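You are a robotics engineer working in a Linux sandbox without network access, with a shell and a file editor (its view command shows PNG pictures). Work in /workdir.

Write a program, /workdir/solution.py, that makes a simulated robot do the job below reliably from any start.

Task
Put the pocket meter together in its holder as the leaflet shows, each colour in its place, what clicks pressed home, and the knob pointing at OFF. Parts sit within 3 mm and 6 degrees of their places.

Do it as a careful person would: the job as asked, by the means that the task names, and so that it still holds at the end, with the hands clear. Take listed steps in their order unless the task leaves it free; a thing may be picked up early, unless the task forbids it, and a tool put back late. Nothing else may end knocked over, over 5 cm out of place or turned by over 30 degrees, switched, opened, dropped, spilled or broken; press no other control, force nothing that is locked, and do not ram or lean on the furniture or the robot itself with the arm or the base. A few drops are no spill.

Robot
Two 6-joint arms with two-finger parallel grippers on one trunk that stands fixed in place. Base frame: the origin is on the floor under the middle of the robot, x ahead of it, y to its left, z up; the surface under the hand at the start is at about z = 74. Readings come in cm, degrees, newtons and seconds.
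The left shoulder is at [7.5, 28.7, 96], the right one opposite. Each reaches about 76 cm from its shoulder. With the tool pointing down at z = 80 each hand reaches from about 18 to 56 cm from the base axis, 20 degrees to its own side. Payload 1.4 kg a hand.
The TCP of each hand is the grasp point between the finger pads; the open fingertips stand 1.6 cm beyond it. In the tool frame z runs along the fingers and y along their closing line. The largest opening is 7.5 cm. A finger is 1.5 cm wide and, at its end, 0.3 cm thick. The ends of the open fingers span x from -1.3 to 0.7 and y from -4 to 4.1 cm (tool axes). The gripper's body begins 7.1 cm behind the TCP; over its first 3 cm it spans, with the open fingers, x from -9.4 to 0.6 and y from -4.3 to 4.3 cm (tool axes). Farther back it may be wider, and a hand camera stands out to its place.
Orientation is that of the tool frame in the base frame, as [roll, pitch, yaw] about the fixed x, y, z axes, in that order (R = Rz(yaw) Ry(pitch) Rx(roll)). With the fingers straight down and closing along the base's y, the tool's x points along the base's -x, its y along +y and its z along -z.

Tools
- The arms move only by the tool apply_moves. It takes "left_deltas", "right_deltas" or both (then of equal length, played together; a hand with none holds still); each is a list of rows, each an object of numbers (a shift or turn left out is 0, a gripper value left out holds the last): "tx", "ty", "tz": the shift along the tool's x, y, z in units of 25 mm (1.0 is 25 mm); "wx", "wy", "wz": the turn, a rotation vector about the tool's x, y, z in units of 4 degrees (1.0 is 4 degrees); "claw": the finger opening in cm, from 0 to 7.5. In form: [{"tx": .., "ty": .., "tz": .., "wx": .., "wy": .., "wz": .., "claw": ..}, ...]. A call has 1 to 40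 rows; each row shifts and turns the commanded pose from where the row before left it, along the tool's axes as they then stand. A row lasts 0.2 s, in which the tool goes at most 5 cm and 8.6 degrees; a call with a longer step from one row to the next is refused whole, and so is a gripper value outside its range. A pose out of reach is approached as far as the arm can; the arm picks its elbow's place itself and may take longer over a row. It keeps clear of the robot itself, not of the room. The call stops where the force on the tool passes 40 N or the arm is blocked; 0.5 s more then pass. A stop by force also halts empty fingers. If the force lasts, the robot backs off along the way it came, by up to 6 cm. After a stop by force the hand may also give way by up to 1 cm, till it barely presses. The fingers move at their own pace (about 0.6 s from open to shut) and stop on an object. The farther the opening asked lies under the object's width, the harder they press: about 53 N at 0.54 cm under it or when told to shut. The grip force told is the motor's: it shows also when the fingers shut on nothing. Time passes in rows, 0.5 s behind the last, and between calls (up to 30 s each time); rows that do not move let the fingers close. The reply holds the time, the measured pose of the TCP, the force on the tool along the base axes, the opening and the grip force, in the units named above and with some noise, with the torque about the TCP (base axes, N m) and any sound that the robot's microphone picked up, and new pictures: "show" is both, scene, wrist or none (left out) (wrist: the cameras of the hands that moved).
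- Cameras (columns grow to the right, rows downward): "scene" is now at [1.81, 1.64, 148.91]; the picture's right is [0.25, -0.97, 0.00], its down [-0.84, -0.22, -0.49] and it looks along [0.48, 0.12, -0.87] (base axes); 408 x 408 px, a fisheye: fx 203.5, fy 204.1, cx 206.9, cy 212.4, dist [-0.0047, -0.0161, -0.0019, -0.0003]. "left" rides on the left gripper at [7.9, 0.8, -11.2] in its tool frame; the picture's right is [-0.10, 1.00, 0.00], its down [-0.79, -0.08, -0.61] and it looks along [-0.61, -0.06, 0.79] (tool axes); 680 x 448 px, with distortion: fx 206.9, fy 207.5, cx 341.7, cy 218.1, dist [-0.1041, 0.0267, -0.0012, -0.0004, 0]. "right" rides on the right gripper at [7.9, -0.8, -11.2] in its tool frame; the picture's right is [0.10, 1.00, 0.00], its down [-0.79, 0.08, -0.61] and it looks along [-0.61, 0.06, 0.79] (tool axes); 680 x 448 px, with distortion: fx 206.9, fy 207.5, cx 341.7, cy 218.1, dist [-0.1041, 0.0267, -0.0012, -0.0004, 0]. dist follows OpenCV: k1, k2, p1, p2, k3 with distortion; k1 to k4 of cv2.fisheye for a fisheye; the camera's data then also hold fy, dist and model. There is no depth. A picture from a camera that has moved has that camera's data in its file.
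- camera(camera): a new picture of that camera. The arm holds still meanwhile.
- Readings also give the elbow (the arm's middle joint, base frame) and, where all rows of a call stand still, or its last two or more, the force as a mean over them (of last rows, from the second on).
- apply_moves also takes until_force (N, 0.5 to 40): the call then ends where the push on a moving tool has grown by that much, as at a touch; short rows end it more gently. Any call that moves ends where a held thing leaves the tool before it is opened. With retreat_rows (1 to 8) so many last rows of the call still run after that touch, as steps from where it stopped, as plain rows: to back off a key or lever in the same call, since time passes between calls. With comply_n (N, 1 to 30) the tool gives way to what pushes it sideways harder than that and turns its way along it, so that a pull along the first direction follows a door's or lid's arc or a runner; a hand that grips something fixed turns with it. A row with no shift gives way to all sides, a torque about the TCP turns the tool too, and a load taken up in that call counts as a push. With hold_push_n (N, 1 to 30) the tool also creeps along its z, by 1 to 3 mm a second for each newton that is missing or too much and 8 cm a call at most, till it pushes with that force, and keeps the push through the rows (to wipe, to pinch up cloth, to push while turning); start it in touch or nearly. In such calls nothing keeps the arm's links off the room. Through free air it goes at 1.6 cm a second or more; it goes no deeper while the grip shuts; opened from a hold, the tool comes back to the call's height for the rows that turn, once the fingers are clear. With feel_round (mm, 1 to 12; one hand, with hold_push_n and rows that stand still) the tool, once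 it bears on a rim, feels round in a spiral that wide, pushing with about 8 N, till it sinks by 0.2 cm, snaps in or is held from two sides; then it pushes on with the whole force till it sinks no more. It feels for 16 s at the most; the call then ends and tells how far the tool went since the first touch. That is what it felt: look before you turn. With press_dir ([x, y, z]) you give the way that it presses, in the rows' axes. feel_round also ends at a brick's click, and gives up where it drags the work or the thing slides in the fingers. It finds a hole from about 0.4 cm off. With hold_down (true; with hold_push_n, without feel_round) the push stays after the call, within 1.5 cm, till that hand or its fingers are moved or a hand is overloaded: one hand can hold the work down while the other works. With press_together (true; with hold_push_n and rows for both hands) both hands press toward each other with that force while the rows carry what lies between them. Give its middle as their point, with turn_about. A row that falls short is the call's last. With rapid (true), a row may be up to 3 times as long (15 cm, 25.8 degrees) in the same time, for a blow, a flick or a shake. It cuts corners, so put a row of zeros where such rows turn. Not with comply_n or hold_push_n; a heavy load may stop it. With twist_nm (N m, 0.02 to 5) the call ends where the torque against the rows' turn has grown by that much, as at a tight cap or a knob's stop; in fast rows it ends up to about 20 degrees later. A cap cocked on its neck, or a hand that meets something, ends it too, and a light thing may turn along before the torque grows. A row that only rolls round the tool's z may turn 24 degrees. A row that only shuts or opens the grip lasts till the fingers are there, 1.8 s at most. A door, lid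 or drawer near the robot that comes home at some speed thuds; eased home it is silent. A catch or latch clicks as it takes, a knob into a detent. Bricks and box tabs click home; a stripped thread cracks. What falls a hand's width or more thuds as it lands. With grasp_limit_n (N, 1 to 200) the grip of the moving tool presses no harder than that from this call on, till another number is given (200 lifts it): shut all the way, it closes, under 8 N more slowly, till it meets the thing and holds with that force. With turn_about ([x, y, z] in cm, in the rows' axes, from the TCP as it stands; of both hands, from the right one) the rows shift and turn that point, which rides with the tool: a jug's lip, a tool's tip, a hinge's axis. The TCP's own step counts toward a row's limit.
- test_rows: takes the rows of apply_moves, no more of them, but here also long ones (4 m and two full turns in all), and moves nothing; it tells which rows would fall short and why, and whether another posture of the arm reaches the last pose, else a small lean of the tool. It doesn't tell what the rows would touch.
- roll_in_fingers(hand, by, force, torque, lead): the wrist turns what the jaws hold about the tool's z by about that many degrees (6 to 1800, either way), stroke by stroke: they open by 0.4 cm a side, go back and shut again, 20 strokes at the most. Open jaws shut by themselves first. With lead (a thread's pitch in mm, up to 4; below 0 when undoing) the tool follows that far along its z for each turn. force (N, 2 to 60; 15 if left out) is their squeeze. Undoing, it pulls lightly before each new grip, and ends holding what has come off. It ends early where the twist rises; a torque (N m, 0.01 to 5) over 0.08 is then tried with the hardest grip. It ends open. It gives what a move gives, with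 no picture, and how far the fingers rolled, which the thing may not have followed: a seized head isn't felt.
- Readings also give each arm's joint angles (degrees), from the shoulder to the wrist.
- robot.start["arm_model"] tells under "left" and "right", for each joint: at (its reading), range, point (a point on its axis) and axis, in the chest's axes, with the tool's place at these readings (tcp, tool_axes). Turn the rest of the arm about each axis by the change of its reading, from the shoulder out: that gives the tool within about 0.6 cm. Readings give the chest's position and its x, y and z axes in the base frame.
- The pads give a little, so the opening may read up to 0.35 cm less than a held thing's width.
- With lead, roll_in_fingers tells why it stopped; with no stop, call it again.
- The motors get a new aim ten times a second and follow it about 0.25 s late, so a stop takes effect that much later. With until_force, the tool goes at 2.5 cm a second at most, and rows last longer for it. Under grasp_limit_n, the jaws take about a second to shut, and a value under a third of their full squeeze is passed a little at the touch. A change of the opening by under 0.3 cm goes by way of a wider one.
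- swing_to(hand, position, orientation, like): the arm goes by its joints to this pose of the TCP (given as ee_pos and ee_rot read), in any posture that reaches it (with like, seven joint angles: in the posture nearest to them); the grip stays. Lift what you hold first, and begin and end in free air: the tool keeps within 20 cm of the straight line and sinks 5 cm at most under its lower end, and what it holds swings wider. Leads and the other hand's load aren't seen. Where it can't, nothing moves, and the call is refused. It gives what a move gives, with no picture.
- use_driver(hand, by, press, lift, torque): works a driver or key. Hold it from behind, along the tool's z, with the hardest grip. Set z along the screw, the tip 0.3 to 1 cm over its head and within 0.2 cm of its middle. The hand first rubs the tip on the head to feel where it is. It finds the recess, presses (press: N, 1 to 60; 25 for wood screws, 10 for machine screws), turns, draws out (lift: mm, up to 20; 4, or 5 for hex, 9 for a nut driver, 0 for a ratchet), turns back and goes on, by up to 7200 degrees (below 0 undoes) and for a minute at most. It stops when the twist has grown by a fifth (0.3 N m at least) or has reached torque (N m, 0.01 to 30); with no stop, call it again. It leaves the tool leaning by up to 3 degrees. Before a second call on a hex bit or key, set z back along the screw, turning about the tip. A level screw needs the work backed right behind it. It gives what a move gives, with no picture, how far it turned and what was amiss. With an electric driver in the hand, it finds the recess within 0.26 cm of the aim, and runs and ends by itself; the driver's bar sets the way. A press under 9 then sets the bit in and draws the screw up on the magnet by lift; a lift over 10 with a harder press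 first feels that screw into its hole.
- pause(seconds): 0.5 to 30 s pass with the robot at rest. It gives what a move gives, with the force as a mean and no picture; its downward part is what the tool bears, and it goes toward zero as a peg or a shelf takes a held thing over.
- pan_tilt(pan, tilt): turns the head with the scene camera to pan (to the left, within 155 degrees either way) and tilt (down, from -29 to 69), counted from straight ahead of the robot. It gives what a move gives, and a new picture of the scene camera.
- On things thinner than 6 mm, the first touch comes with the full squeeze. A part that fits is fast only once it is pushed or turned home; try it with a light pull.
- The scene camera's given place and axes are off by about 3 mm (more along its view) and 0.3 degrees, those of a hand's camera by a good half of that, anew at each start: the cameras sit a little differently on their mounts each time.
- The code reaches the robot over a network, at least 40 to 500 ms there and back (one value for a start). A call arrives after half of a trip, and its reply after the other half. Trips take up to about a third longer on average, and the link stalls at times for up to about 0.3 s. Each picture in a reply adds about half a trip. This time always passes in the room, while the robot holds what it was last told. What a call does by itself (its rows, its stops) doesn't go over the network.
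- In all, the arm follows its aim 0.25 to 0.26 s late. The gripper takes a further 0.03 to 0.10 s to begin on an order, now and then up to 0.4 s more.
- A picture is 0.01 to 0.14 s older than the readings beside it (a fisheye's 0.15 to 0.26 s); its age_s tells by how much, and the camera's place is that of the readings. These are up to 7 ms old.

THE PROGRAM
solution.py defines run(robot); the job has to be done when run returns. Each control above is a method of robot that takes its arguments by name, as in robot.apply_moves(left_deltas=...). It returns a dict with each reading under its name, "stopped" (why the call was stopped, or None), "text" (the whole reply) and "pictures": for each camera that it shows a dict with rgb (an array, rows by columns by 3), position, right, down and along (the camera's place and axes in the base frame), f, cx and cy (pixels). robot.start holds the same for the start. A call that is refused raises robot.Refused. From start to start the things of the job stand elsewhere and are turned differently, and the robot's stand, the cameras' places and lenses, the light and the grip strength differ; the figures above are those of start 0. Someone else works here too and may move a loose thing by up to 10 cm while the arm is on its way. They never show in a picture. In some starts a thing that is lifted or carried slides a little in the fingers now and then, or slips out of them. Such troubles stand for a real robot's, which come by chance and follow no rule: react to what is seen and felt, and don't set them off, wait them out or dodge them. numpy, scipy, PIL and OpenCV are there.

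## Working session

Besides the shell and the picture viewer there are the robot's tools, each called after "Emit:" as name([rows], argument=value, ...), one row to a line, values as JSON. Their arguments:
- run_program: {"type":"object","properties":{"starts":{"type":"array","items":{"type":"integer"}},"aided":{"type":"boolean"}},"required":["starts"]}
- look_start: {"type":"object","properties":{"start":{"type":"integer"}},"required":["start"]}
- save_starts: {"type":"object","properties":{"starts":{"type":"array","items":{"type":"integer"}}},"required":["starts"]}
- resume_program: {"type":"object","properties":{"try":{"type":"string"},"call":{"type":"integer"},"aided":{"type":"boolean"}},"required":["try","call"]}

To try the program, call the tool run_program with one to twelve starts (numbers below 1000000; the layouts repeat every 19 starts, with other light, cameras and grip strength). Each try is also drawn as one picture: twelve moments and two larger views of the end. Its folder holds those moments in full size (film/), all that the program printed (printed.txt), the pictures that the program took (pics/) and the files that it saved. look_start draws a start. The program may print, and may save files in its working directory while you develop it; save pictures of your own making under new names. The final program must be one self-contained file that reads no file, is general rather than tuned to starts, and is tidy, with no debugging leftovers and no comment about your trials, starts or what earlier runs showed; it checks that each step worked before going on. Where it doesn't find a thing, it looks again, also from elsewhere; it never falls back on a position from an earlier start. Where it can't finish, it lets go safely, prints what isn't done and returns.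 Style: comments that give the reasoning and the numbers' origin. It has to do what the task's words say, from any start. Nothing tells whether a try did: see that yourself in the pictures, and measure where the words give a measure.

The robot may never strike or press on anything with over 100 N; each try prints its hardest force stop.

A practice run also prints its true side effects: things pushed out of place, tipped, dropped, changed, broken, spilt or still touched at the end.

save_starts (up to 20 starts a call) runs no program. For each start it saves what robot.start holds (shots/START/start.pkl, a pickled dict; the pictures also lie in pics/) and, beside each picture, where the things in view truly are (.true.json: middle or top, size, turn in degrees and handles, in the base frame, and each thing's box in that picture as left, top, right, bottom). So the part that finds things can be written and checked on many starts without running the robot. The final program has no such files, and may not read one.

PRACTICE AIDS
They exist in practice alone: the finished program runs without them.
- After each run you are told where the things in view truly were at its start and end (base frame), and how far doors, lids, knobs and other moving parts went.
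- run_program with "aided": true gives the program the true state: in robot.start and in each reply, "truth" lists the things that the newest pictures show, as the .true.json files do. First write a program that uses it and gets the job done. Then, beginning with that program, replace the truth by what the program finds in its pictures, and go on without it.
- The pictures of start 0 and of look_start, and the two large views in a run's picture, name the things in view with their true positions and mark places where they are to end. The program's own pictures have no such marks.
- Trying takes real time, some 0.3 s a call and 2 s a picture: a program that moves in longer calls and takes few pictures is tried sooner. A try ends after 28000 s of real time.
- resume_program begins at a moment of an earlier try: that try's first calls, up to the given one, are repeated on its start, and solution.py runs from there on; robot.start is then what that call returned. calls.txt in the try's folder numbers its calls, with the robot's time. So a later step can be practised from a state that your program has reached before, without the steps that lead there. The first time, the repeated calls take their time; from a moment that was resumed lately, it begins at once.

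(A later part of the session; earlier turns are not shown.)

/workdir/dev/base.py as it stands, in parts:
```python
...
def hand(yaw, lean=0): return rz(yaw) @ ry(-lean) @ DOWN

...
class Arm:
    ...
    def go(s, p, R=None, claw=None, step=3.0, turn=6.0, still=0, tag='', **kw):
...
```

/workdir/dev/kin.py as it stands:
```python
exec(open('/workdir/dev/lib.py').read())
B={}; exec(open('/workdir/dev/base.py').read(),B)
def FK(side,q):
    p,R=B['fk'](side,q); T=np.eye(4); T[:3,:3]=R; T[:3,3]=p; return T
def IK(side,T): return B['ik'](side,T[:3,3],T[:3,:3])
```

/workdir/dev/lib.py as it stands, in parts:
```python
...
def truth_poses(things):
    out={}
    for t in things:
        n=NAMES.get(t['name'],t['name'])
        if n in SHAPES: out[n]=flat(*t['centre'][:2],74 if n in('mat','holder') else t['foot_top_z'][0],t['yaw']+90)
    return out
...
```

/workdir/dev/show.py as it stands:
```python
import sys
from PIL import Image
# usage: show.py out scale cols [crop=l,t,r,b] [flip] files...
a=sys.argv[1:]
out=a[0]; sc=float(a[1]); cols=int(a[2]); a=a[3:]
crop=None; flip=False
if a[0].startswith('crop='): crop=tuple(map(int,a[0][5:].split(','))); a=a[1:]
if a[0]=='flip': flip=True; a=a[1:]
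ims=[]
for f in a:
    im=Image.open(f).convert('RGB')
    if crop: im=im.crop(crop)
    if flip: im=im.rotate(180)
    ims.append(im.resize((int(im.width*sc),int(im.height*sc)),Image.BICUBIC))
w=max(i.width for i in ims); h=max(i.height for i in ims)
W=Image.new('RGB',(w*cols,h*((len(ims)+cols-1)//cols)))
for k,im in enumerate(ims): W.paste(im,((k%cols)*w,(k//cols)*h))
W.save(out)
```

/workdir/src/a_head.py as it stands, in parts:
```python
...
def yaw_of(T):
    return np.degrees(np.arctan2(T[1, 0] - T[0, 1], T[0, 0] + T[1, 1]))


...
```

```bash
cd /workdir; cat > dev/e7.py <<'E'
def run(robot):
    out = open('out.txt', 'w')
    L, R = Arm(robot, 'left'), Arm(robot, 'right')
    for A, p, Rm in ((L, [28, 16, 80], hand(0, 10)), (L, [38, 16, 80], hand(0, 10)), (L, [48, 10, 80], hand(0, 10)), (L, [31, 18, 80], hand(0, 0)), (L, [31, 18, 80], hand(0, 25)), (R, [24, -10, 80], hand(0, 0)), (R, [24, -24, 80], hand(0, 0)), (R, [24, -24, 80], hand(0, 25)), (R, [38, 2, 80], hand(90, 0))):
        rows = A.rows(np.array(p, float), Rm, 100, 400); t = Rm.T @ [0, 0, -1 / 2.5]
        rows += [dict(tx=float(t[0]), ty=float(t[1]), tz=float(t[2]))] * 12
        print(p, robot.test_rows(**{A.side + '_deltas': rows})['text'][:700], file=out)
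    A = L; R0 = hand(0, 10)
    A.go([27, 16, 82], R0, claw=0); A.go([27, 16, 78], R0, still=2)
    t = A.R.T @ [0, 0, -.3 / 2.5]; row = dict(tx=t[0], ty=t[1], tz=t[2])
    r = robot.apply_moves(left_deltas=[row] * 20, until_force=5); print(r['stopped'], r['text'][:900], file=out)
    r = robot.apply_moves(left_deltas=[row] * 10); print(r['stopped'], r['text'][:900], file=out)
E
cat dev/base.py dev/e7.py > solution.py
```

```text
(no output)
```

Emit:
run_program(starts=[79])

```text
start 79: the program ran to its end; ended at 13 s after 13 calls; force stops 0; side effects: none; picture: runs/009_start79/film.png
truly, at the start (base frame, cm): meter board middle [41.2, 27.0, 77.1], turned -104.0 degrees; display block middle [51.7, -11.2, 75.5], turned 10.0 degrees; switch rotor middle [51.0, -6.8, 75.5], turned 7.0 degrees; block battery middle [43.1, -0.4, 75.6], turned 59.0 degrees; white fuse middle [33.9, -1.8, 75.9], turned -88.0 degrees; orange fuse middle [33.8, 2.2, 75.9], turned -88.0 degrees; white button middle [33.6, -10.4, 75.5], turned -88.0 degrees; black button middle [33.5, -6.2, 75.5], turned -88.0 degrees; meter front shell middle [43.3, 35.4, 75.7], turned -104.0 degrees; range knob middle [44.4, -9.0, 76.0], turned -88.0 degrees; black socket collar middle [36.8, -10.5, 75.3], turned -164.0 degrees; parts board middle [42.2, -3.5, 75.0], turned -88.0 degrees; meter back shell middle [38.5, 13.0, 75.8], turned -90.0 degrees; parts board middle [42.3, 31.4, 74.9], turned -104.0 degrees; folded grey t-shirt middle [36.9, -33.7, 76.9], turned -89.0 degrees; folded grey t-shirt middle [37.6, -33.4, 74.9], turned -91.0 degrees
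truly, at the end (base frame, cm): meter board middle [41.2, 27.0, 77.1], turned -104.0 degrees; display block middle [51.7, -11.2, 75.5], turned 10.0 degrees; switch rotor middle [51.0, -6.8, 75.5], turned 7.0 degrees; block battery middle [43.1, -0.4, 75.6], turned 59.0 degrees; white fuse middle [33.9, -1.8, 75.9], turned -88.0 degrees; orange fuse middle [33.8, 2.2, 75.9], turned -88.0 degrees; white button middle [33.6, -10.4, 75.5], turned -88.0 degrees; black button middle [33.5, -6.2, 75.5], turned -88.0 degrees; meter front shell middle [43.3, 35.4, 75.7], turned -104.0 degrees; range knob middle [44.4, -9.0, 76.0], turned -88.0 degrees; black socket collar middle [36.8, -10.5, 75.3], turned -164.0 degrees; meter back shell middle [38.5, 13.0, 75.8], turned -90.0 degrees; parts board middle [42.3, 31.4, 74.9], turned -104.0 degrees; parts board middle [42.2, -3.5, 75.0], turned -88.0 degrees; folded grey t-shirt middle [36.9, -33.7, 76.9], turned -89.0 degrees; folded grey t-shirt middle [37.6, -33.4, 74.9], turned -91.0 degrees
```

```bash
cd /workdir/runs; grep -v "^right_\|^chest\|^head\|elbow\|torque\|grip" 009_start79/out.txt | cut -c1-600
```

```text
[28, 16, 80] left hand would fall short: row 6, 7, 8, 9, 10, 11, 12, 13 (row 6: the arm would meet the robot's body; short by 1.0 cm and 0.0 degrees; another posture of the arm reaches the last pose)
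[38, 16, 80] every row is in reach
[48, 10, 80] every row is in reach
[31, 18, 80] every row is in reach
[31, 18, 80] every row is in reach
[24, -10, 80] right hand would fall short: row 6, 7, 8, 9, 10, 11, 12, 13 (row 6: the arm would meet the robot's body; short by 0.5 cm and 0.0 degrees; no clear posture reaches the last pose from here; it does with the tool turned by [0.0, 15.0, 0.0] degrees about the base axes)
[24, -24, 80] right hand would fall short: row 6, 7, 8, 9, 10, 11, 12, 13 (row 6: the arm would meet the robot's body; short by 0.5 cm and 0.0 degrees; no clear posture reaches the last pose from here; it does with the tool turned by [0.0, 15.0, 0.0] degrees about the base axes)
[24, -24, 80] right hand would fall short: row 1, 2, 3, 4, 5, 6, 7, 8, 9, 10, 11, 12, 13 (row 1: the arm would meet the robot's body; short by 1.1 cm and 1.0 degrees; another posture of the arm reaches the last pose)
[38, 2, 80] every row is in reach
None t: 10.9
left_ee_pos: [27.31, 15.71, 77.55]
left_ee_rot: [-179.1, 10.3, 179.7]
left_contact_force: [0.4, 1.8, 2.8]
left_joint angles: [31.8, 16.0, 0.0, 137.9, 16.7, 94.6, 31.0]
left hand out of reach, approached as far as the arm can: row 6 (row 6: the arm would meet the robot's body; short by 0.3 cm and 0.0 degrees)
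left joints allow a turn about the tool's z of: [140.0, -90.0]
h
None t: 12.3
left_ee_pos: [27.29, 15.71, 77.51]
left_ee_rot: [-179.1, 10.3, 179.6]
left_contact_force: [0.0, 0.4, 1.8]
left_joint angles: [31.8, 16.1, 0.0, 137.9, 16.7, 94.6, 31.0]
left hand out of reach, approached as far as the arm can: row 2 (row 2: the arm would meet the robot's body; short by 0.3 cm and 0.0 degrees)
left joints allow a turn about the tool's z of: [140.0, -90.0]
he
```

```bash
cd /workdir; cat > /tmp/t9.py <<'E'
exec(open('/workdir/dev/kin.py').read())
from scipy.optimize import least_squares
def jac(side,q):
    T=FK(side,q); J=np.array([gap(FK(side,q+1e-4*e),T)/1e-4 for e in np.eye(6)]).T
    J[:3]*=.01*180/np.pi; return J   # m/rad, rad/rad
for st in (3,6):
    L=[e for e in pickle.load(open(f'runs/007_start{st}/log.pkl','rb')) if 'cmd' in e]
    for side,E in (('left',L[:168]),('right',L[168:])):
        C=[e for e in E if e['tag'] in('creep',)]
        tau=np.array([jac(side,e['q']).T@np.r_[e['F'],e['M']] for e in C]); lag=np.radians([e['cmd']-e['q'] for e in C])
        print(st,side,'K',[np.polyfit(lag[:,j],-tau[:,j],1).round(2) for j in range(6)])
        for j in range(6):
            D=[(e['cmd'][j]-p['cmd'][j],e['n']*.2,e['cmd'][j]-e['q'][j],e['q'][j]-p['q'][j]) for p,e in zip(E,E[1:]) if e['tag'] in('rand','hop','up') and abs(e['q'][j]-p['q'][j])>.6 and abs(e['q'][j]-p['q'][j])<12]
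            dc,T,lg,dq=np.array(D).T; s=np.sign(dq)
            def f(x):
                net=np.abs(dq+lg)-x[0]; Te=T*np.clip(net/np.abs(dc),0.05,1)
                return s*x[0]+x[1]+s*net/Te*x[2]*(1-np.exp(-Te/x[2]))*np.exp(-.3/x[2])-lg
            x=least_squares(f,[1,0,.2],bounds=([0,-2,.02],[3,2,1])); print('   j',j,'lag,bias,tau',x.x.round(2),'rms',x.fun.std().round(2),len(D))
for st in range(19):
    th={}
    for c in ('left','right','scene'):
        for t in json.load(open(f'shots/{st}/pics/000_{c}.true.json'))['things']: th[t['name']]=t
    h=th['meter back shell']['centre']; l=th.get('pocket meter leaflet')
    print(st,h[:2],'far',round(min(np.hypot(h[0]+.6,h[1]+1.3-30),99),1),round(np.hypot(h[0]+.6,h[1]-1.3+30),1),l and (np.round(np.array(l['centre'])-h,1),l['size'],l['yaw']))
E
python /tmp/t9.py
```

```text
3 left K [array([17.31, -0.03]), array([ 0.66, -0.1 ]), array([52.54, -0.06]), array([ 6.79, -0.03]), array([ 3.08, -0.  ]), array([4.43, 0.01])]
   j 0 lag,bias,tau [ 0.33 -0.02  0.02] rms 0.16 89
   j 1 lag,bias,tau [ 1.26 -0.19  0.18] rms 0.3 67
   j 2 lag,bias,tau [ 0.84 -0.02  0.09] rms 0.41 134
   j 3 lag,bias,tau [ 0.65 -0.2   0.26] rms 0.34 132
   j 4 lag,bias,tau [0.6  0.01 0.25] rms 0.14 65
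   j 5 lag,bias,tau [ 0.68 -0.08  0.23] rms 0.15 76
3 right K [array([12.69, -0.11]), array([-3.44, -0.35]), array([53.81, -0.03]), array([-23.2,  -0.4]), array([1.82, 0.04]), array([ 4.23, -0.01])]
   j 0 lag,bias,tau [0.31 0.07 0.02] rms 0.14 41
   j 1 lag,bias,tau [ 1.47 -0.25  0.13] rms 0.23 28
   j 2 lag,bias,tau [ 0.91 -0.    0.1 ] rms 0.35 66
   j 3 lag,bias,tau [ 0.65 -0.11  0.31] rms 0.24 60
   j 4 lag,bias,tau [0.61 0.08 0.3 ] rms 0.15 27
   j 5 lag,bias,tau [0.57 0.04 0.26] rms 0.15 40
6 left K [array([41.21, -0.02]), array([-0.23, -0.27]), array([51.6 ,  0.22]), array([-7.26, -0.14]), array([ 0.76, -0.01]), array([ 3.59, -0.  ])]
   j 0 lag,bias,tau [0.38 0.06 0.03] rms 0.22 79
   j 1 lag,bias,tau [ 1.03 -0.11  0.22] rms 0.4 60
   j 2 lag,bias,tau [ 0.94 -0.29  0.09] rms 0.46 127
   j 3 lag,bias,tau [ 0.74 -0.09  0.22] rms 0.3 132
   j 4 lag,bias,tau [0.64 0.01 0.21] rms 0.13 71
   j 5 lag,bias,tau [0.82 0.03 0.23] rms 0.14 65
6 right K [array([41.11, -0.05]), array([-5.46, -0.24]), array([49.55,  0.19]), array([-20.64,  -0.3 ]), array([6.27, 0.01]), array([3.49, 0.01])]
   j 0 lag,bias,tau [ 0.4  -0.03  0.02] rms 0.17 35
   j 1 lag,bias,tau [ 1.56 -0.26  0.02] rms 0.25 24
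   j 2 lag,bias,tau [ 0.8  -0.18  0.11] rms 0.51 69
   j 3 lag,bias,tau [0.39 0.07 0.28] rms 0.31 64
   j 4 lag,bias,tau [0.68 0.03 0.28] rms 0.12 29
   j 5 lag,bias,tau [ 0.81 -0.02  0.22] rms 0.15 33
0 [48.5, 8.0] far 53.3 61.3 None
1 [43.5, 3.0] far 51.0 54.3 None
2 [38.5, 8.0] far 44.2 53.6 None
3 [38.5, 13.0] far 42.1 57.2 None
4 [38.5, 13.0] far 42.1 57.2 None
5 [53.5, 13.0] far 56.3 68.3 None
6 [38.5, 13.0] far 42.1 57.2 None
7 [48.5, 3.0] far 55.4 58.4 None
8 [53.5, 8.0] far 57.9 65.4 None
9 [53.5, 18.0] far 55.1 71.5 None
10 [48.5, 3.0] far 55.4 58.4 None
11 [48.5, -2.0] far 57.9 55.9 None
12 [38.5, 8.0] far 44.2 53.6 None
13 [48.5, 8.0] far 53.3 61.3 None
14 [43.5, 8.0] far 48.7 57.4 None
15 [48.5, 13.0] far 51.5 64.4 None
16 [38.5, 8.0] far 44.2 53.6 None
17 [48.5, 3.0] far 55.4 58.4 None
18 [43.5, 8.0] far 48.7 57.4 None
```

```bash
cd /workdir; cat > /tmp/t10.py <<'E'
exec(open('/workdir/dev/kin.py').read())
for st in range(19):
    th=[]
    for c in ('left','right','scene'): th+=json.load(open(f'shots/{st}/pics/000_{c}.true.json'))['things']
    mats=[t for t in th if t['name']=='parts board' and t['size'][1]>22]; T=truth_poses([t for t in th if t['name']!='parts board']+mats)
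    if 'mat' not in T: print(st,'no mat'); continue
    f=lambda n:(inv(T['mat'])@T[n])[:3,3].round(1) if n in T else None
    print(st,T['mat'][:2,3],round(yaw_of(T['mat'])),f('white fuse'),f('orange fuse'),f('knob'),'knob yaw',round(yaw_of(T['knob'])) if 'knob' in T else None,'batt',round(yaw_of(T['battery'])) if 'battery' in T else None, T['battery'][:2,3] if 'battery' in T else None)
for p,l in (((38,14,77),10),((50,10,77),20),((58,8,79),30),((28,18,77),0)):
    f=lambda z:B['ik']('left',np.array(p)+[0,0,z],B['hand'](-20,l)); print(p,f(0).round(0),(f(0)-f(1)).round(2))
E
python /tmp/t10.py; P=runs/004_start3/pics; python dev/show.py /tmp/a.png 2.2 2 crop=130,0,550,190 flip $P/033_left.png $P/040_left.png $P/045_left.png $P/048_left.png
```

```text
0 [48.1 -9.5] 3 [-8.2  1.9  1.6] [-8.2  5.9  1.6] [ 2.1 -5.5  0.9] knob yaw 3 batt 23 [44.7 -3.9]
1 [ 38.1 -12.6] -6 [-8.3  2.   1.6] [-8.2  6.   1.6] [-5.  -6.   0.8] knob yaw 45 batt 158 [47.9 -8.1]
2 [37.6 -9.7] -2 [-8.2  1.9  1.6] [-8.2  5.9  1.6] [1.5 0.7 0.8] knob yaw -36 batt -2 [46.  -5.2]
3 [42.2 -3.5] 2 [-8.2  2.   1.6] [-8.2  6.   1.6] [ 2.  -5.6  0.9] knob yaw 2 batt 149 [43.1 -0.4]
4 [33.6 -5.4] 0 [-8.2  2.1  1.6] [-8.2  6.1  1.6] [ 2.1 -2.9 -0.1] knob yaw 125 batt 0 [41.8 -0.7]
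5 no mat
6 [41.5 -4.1] 8 [-8.2  2.1  1.6] [-8.1  6.   1.6] [ 2.  -5.5  0.9] knob yaw 8 batt 8 [49.   1.7]
7 [ 41.6 -12.4] 3 [-8.2  2.   1.6] [-8.2  6.   1.6] [ 1.9 -5.5  0.9] knob yaw 3 batt 3 [49.5 -7.2]
8 [42.4 -8.9] 4 [-8.2  2.1  1.6] [-8.2  6.1  1.6] [-8.4 -5.4  0.8] knob yaw 169 batt 4 [50.3 -3.6]
9 no mat
10 [ 50.5 -14.4] 2 [-8.1  2.   1.6] [-8.2  6.   1.6] [ 1.7 -1.8  0.8] knob yaw 79 batt 47 [59.8 -9.7]
11 [ 48.5 -18.1] -7 [-8.2  2.   1.6] [-8.2  6.   1.6] [-3.   0.3  0.8] knob yaw -150 batt -7 [ 57.3 -14.4]
12 [38.2 -7.6] 7 [-8.2  2.   1.6] [-8.2  5.9  1.6] [ 0.7 -0.2  0.8] knob yaw 125 batt 179 [45.8 -0.8]
13 no mat
14 [34.  -8.2] 3 [-8.2  2.   1.6] [-8.1  6.   1.6] [ 2.  -5.5  0.9] knob yaw 3 batt -62 [43.2 -6.2]
15 [41.1 -3.1] 9 [-8.2  2.   1.6] [-8.3  6.   1.6] [-1.1 -1.4  0.8] knob yaw -125 batt 131 [48.   4.6]
16 [36.3 -7.9] 5 [-8.2  1.9  1.6] [-8.2  5.9  1.6] [2.1 6.2 0.8] knob yaw 157 batt -137 [43.9 -3.9]
17 [ 49.2 -12. ] -4 [-8.2  1.9  1.6] None [2.2 0.3 0.8] knob yaw -170 batt -4 [57.7 -5.4]
18 [37.1 -8.3] -10 [-8.2  2.   1.6] [-8.2  6.1  1.6] [ 1.9 -5.6  0.9] knob yaw -10 batt -10 [46.  -5.1]
(38, 14, 77) [ 26.  34. 110.  26.  91.   6.] [ 0.    1.39  0.51 -1.91  0.    0.  ]
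(50, 10, 77) [25. 50. 83. 28. 92.  4.] [ 0.    1.08  0.52 -1.6   0.    0.  ]
(58, 8, 79) [23. 58. 64. 28. 92.  3.] [ 0.    0.86  0.73 -1.59  0.    0.  ]
(28, 18, 77) [ 27.  24. 128.  27.  90.   7.] [ 0.    1.77  0.52 -2.29  0.    0.  ]
```

View /tmp/a.png

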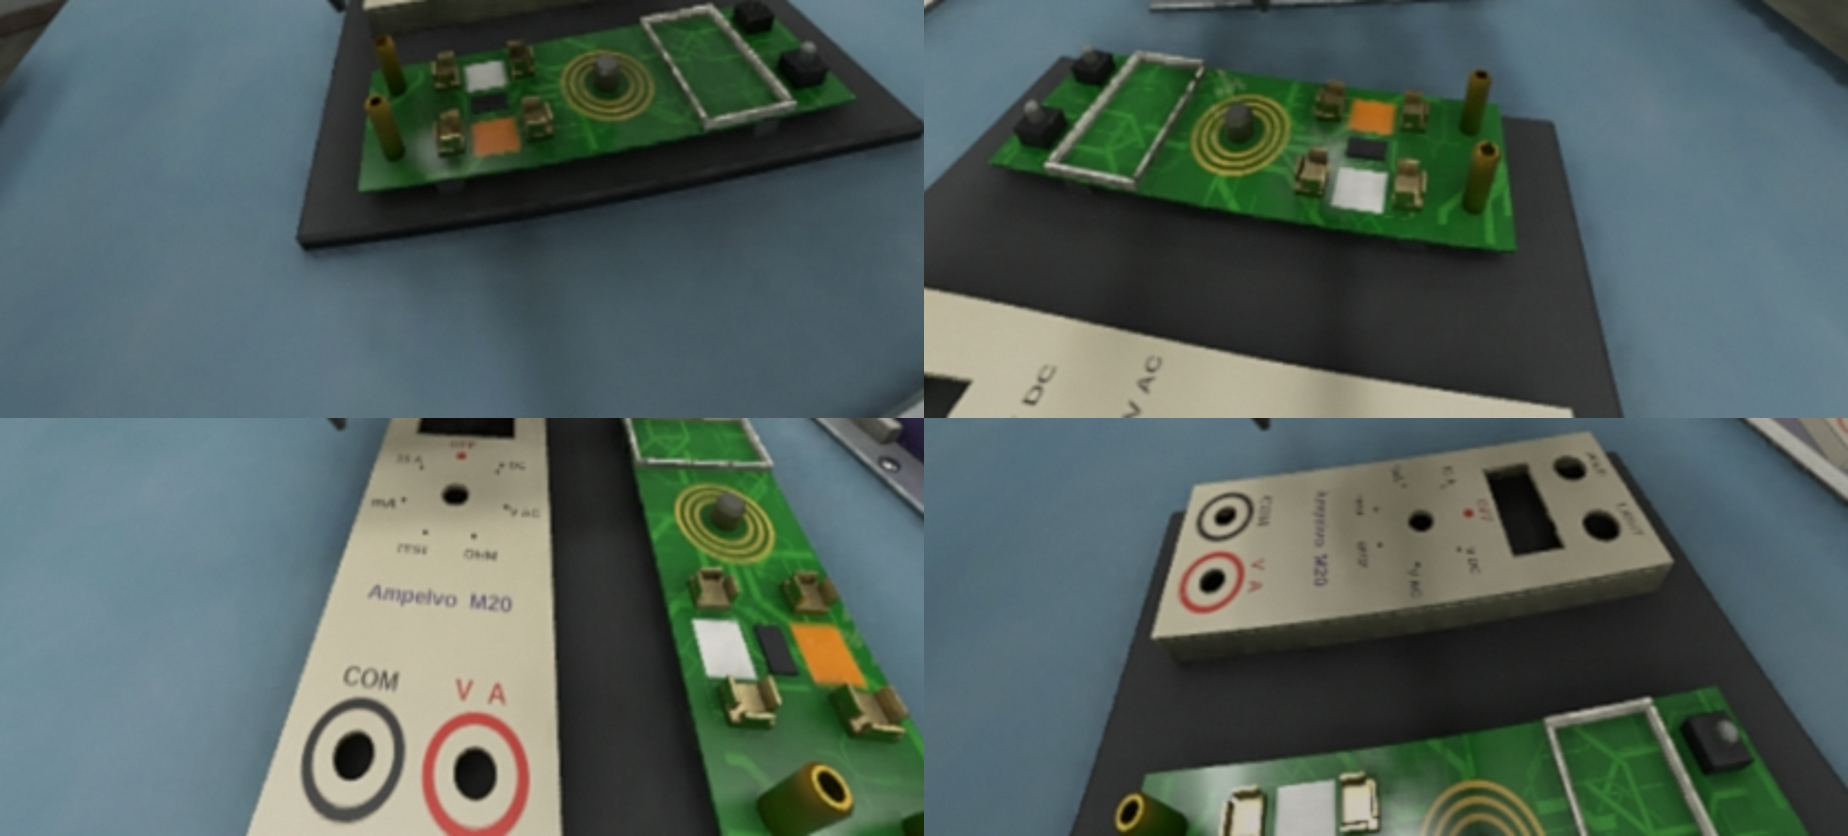

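```bash
cd /workdir && ls -la . src dev runs && cat src/a_head.py src/b_solids.py
```

```text
.:
total 40
drwxr-xr-x  8 agent agent 4096 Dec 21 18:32 .
drwxr-xr-x 22 root  root  4096 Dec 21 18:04 ..
drwxr-xr-x  2 agent agent 4096 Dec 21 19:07 dev
drwxr-xr-x  2 agent agent 4096 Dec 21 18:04 pics
drwxr-xr-x 15 agent agent 4096 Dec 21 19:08 runs
drwxr-xr-x 21 agent agent 4096 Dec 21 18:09 shots
-rw-r--r--  1 agent agent 5773 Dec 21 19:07 solution.py
drwxr-xr-x  2 agent agent 4096 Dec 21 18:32 src
drwxr-xr-x  3 agent agent 4096 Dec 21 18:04 start0

dev:
total 112
drwxr-xr-x 2 agent agent  4096 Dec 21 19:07 .
drwxr-xr-x 8 agent agent  4096 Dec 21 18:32 ..
-rw-r--r-- 1 agent agent  4737 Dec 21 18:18 base.py
-rw-r--r-- 1 agent agent  4223 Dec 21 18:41 bundle.py
-rw-r--r-- 1 agent agent  1059 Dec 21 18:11 e1.py
-rw-r--r-- 1 agent agent  1370 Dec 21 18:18 e2.py
-rw-r--r-- 1 agent agent   763 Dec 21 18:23 e3.py
-rw-r--r-- 1 agent agent  1381 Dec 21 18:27 e4.py
-rw-r--r-- 1 agent agent  1547 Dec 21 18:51 e5.py
-rw-r--r-- 1 agent agent  3138 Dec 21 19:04 e6.py
-rw-r--r-- 1 agent agent  1036 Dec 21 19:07 e7.py
-rw-r--r-- 1 agent agent 15607 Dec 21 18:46 fit004.pkl
-rw-r--r-- 1 agent agent  1475 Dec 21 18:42 fit004.py
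-rw-r--r-- 1 agent agent   231 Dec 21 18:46 kin.py
-rw-r--r-- 1 agent agent  3867 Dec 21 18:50 lib.py
-rw-r--r-- 1 agent agent  8654 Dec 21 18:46 models.tpl
-rw-r--r-- 1 agent agent 10803 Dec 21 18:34 poses004.pkl
-rw-r--r-- 1 agent agent   683 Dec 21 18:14 show.py
-rw-r--r-- 1 agent agent  1075 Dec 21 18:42 th004.py

runs:
total 60
drwxr-xr-x 15 agent agent 4096 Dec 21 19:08 .
drwxr-xr-x  8 agent agent 4096 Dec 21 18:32 ..
drwxr-xr-x  3 agent agent 4096 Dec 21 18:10 002_start7
drwxr-xr-x  4 agent agent 4096 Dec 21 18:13 003_start7
drwxr-xr-x  4 agent agent 4096 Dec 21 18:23 004_start3
drwxr-xr-x  4 agent agent 4096 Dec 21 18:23 005_start7
drwxr-xr-x  4 agent agent 4096 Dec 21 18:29 006_start6
drwxr-xr-x  4 agent agent 4096 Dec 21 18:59 007_start3
drwxr-xr-x  4 agent agent 4096 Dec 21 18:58 007_start6
drwxr-xr-x  4 agent agent 4096 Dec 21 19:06 008_start22
drwxr-xr-x  4 agent agent 4096 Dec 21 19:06 008_start3
drwxr-xr-x  4 agent agent 4096 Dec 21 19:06 008_start41
drwxr-xr-x  4 agent agent 4096 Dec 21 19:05 008_start60
drwxr-xr-x  4 agent agent 4096 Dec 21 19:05 008_start79
drwxr-xr-x  4 agent agent 4096 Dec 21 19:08 009_start79

src:
total 36
drwxr-xr-x 2 agent agent  4096 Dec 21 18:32 .
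drwxr-xr-x 8 agent agent  4096 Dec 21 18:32 ..
-rw-r--r-- 1 agent agent  1520 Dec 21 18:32 a_head.py
-rw-r--r-- 1 agent agent  3735 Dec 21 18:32 b_solids.py
-rw-r--r-- 1 agent agent  7413 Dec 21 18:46 c_models.py
-rw-r--r-- 1 agent agent 10631 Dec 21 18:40 d_vision.py
import cv2
import numpy as np
from scipy.ndimage import gaussian_filter1d
from scipy.spatial import ConvexHull
from scipy.spatial.transform import Rotation


# ---------------------------------------------------------------- poses (4 x 4; cm and degrees)

def pose(xyz=(0, 0, 0), turn=(0, 0, 0)):
    """A pose from a shift and a rotation vector."""
    T = np.eye(4)
    T[:3, :3] = cv2.Rodrigues(np.radians(np.asarray(turn, float)))[0]
    T[:3, 3] = xyz
    return T


def flat(x, y, z, yaw=0.0):
    return pose((x, y, z), (0, 0, yaw))


def inv(T):
    out = np.eye(4)
    out[:3, :3] = T[:3, :3].T
    out[:3, 3] = -T[:3, :3].T @ T[:3, 3]
    return out


def apply(T, points):
    return np.asarray(points, float) @ T[:3, :3].T + T[:3, 3]


def rotvec(R):
    return np.degrees(Rotation.from_matrix(R[:3, :3]).as_rotvec())


def gap(T, ref):
    """How T lies from ref: shift and rotation vector, both along the common frame's axes."""
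    return np.r_[T[:3, 3] - ref[:3, 3], rotvec(T[:3, :3] @ ref[:3, :3].T)]


def nudge(T, step):
    """The inverse of gap: T shifted, and turned about its own origin."""
    out = pose(T[:3, 3] + step[:3], step[3:])
    out[:3, :3] = out[:3, :3] @ T[:3, :3]
    return out


def yaw_of(T):
    return np.degrees(np.arctan2(T[1, 0] - T[0, 1], T[0, 0] + T[1, 1]))


def tilt_of(T):
    return np.degrees(np.arccos(np.clip(T[2, 2], -1, 1)))


def wrap(angle, period=360.0):
    return (angle + period / 2) % period - period / 2


def norm(v):
    return float(np.linalg.norm(v))


# ---------------------------------------------------------------- shapes made of convex solids

class Solid:
    """The convex hull of some points, with a colour. A solid that is not `traced` only hides and
    backs other things; its own edges are not used for measuring."""

    def __init__(self, points, colour, traced=True):
        self.points = np.asarray(points, float)
        self.colour = np.asarray(colour, float)
        hull = ConvexHull(self.points)
        self.planes = hull.equations[np.unique(hull.equations.round(5) + 0.0, axis=0, return_index=True)[1]]
        self.middle = (self.points.min(0) + self.points.max(0)) / 2
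        self.radius = np.linalg.norm(self.points - self.middle, axis=1).max()
        normals = hull.equations[:, :3]
        self.edges = [np.r_[self.points[face[k - 1]], self.points[face[k - 2]], normals[i], normals[j]]
                      for i, face in enumerate(hull.simplices) for k, j in enumerate(hull.neighbors[i])
                      if traced and j > i and normals[i] @ normals[j] < 0.9995]


def box(x0, x1, y0, y1, z0, z1, colour, traced=True):
    return Solid([(x, y, z) for x in (x0, x1) for y in (y0, y1) for z in (z0, z1)], colour, traced)


def slab(x, y, long, wide, z0, z1, colour, traced=True):
    return box(x - long / 2, x + long / 2, y - wide / 2, y + wide / 2, z0, z1, colour, traced)


def round_(x, y, profile, colour, traced=True, frame=np.eye(4)):
    """A solid of revolution about z from (diameter, height) pairs; 24 sides are round to 0.4 %."""
    a = np.radians(np.arange(0, 360, 15))
    rings = [np.c_[x + 0.503 * d * np.cos(a), y + 0.503 * d * np.sin(a), np.full(24, z)] for d, z in profile]
    return Solid(apply(frame, np.vstack(rings)), colour, traced)


def disc(x, y, diameter, z0, z1, colour, traced=True, frame=np.eye(4)):
    return round_(x, y, [(diameter, z0), (diameter, z1)], colour, traced, frame)


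class Shape:
    def __init__(self, solids):
        self.solids = solids
        self.edges = np.array([e for s in solids for e in s.edges]).reshape(-1, 4, 3)
        self.owner = np.array([i for i, s in enumerate(solids) for _ in s.edges], int)
        self.points = np.vstack([s.points for s in solids])
        self.middles = np.array([s.middle for s in solids])
        self.radii = np.array([s.radius for s in solids])


def cast(bodies, eye, rays):
    """Follows unit rays from the eye into (shape, pose) bodies: distance, colour and body hit."""
    depth = np.full(len(rays), np.inf)
    colour = np.full((len(rays), 3), np.nan)
    which = np.full(len(rays), -1)
    for index, (shape, T) in enumerate(bodies):
        origin, local = apply(inv(T), eye), rays @ T[:3, :3]
        towards = shape.middles - origin
        reach = (towards ** 2).sum(1) - shape.radii ** 2
        near = towards @ local.T > np.where(reach > 0, np.sqrt(np.abs(reach)), -np.inf)[:, None]
        for solid, mask in zip(shape.solids, near):
            ids = np.flatnonzero(mask)
            if not len(ids):
                continue
            slope = solid.planes[:, :3] @ local[ids].T + 1e-12
            t = -(solid.planes[:, :3] @ origin + solid.planes[:, 3])[:, None] / slope
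            entries = np.where(slope < 0, t, -np.inf)
            entry = entries.max(0)
            hit = (entry > 0) & (entry < np.where(slope > 0, t, np.inf).min(0)) & (entry < depth[ids])
            ids = ids[hit]
            up = solid.planes[entries[:, hit].argmax(0), :3] @ T[2, :3]
            # The light comes from above: upright faces show at about 0.6 of a level one's value.
            colour[ids] = solid.colour * (0.6 + 0.4 * np.maximum(up, -0.3))[:, None]
            depth[ids], which[ids] = entry[hit], index
    return depth, colour, which
```

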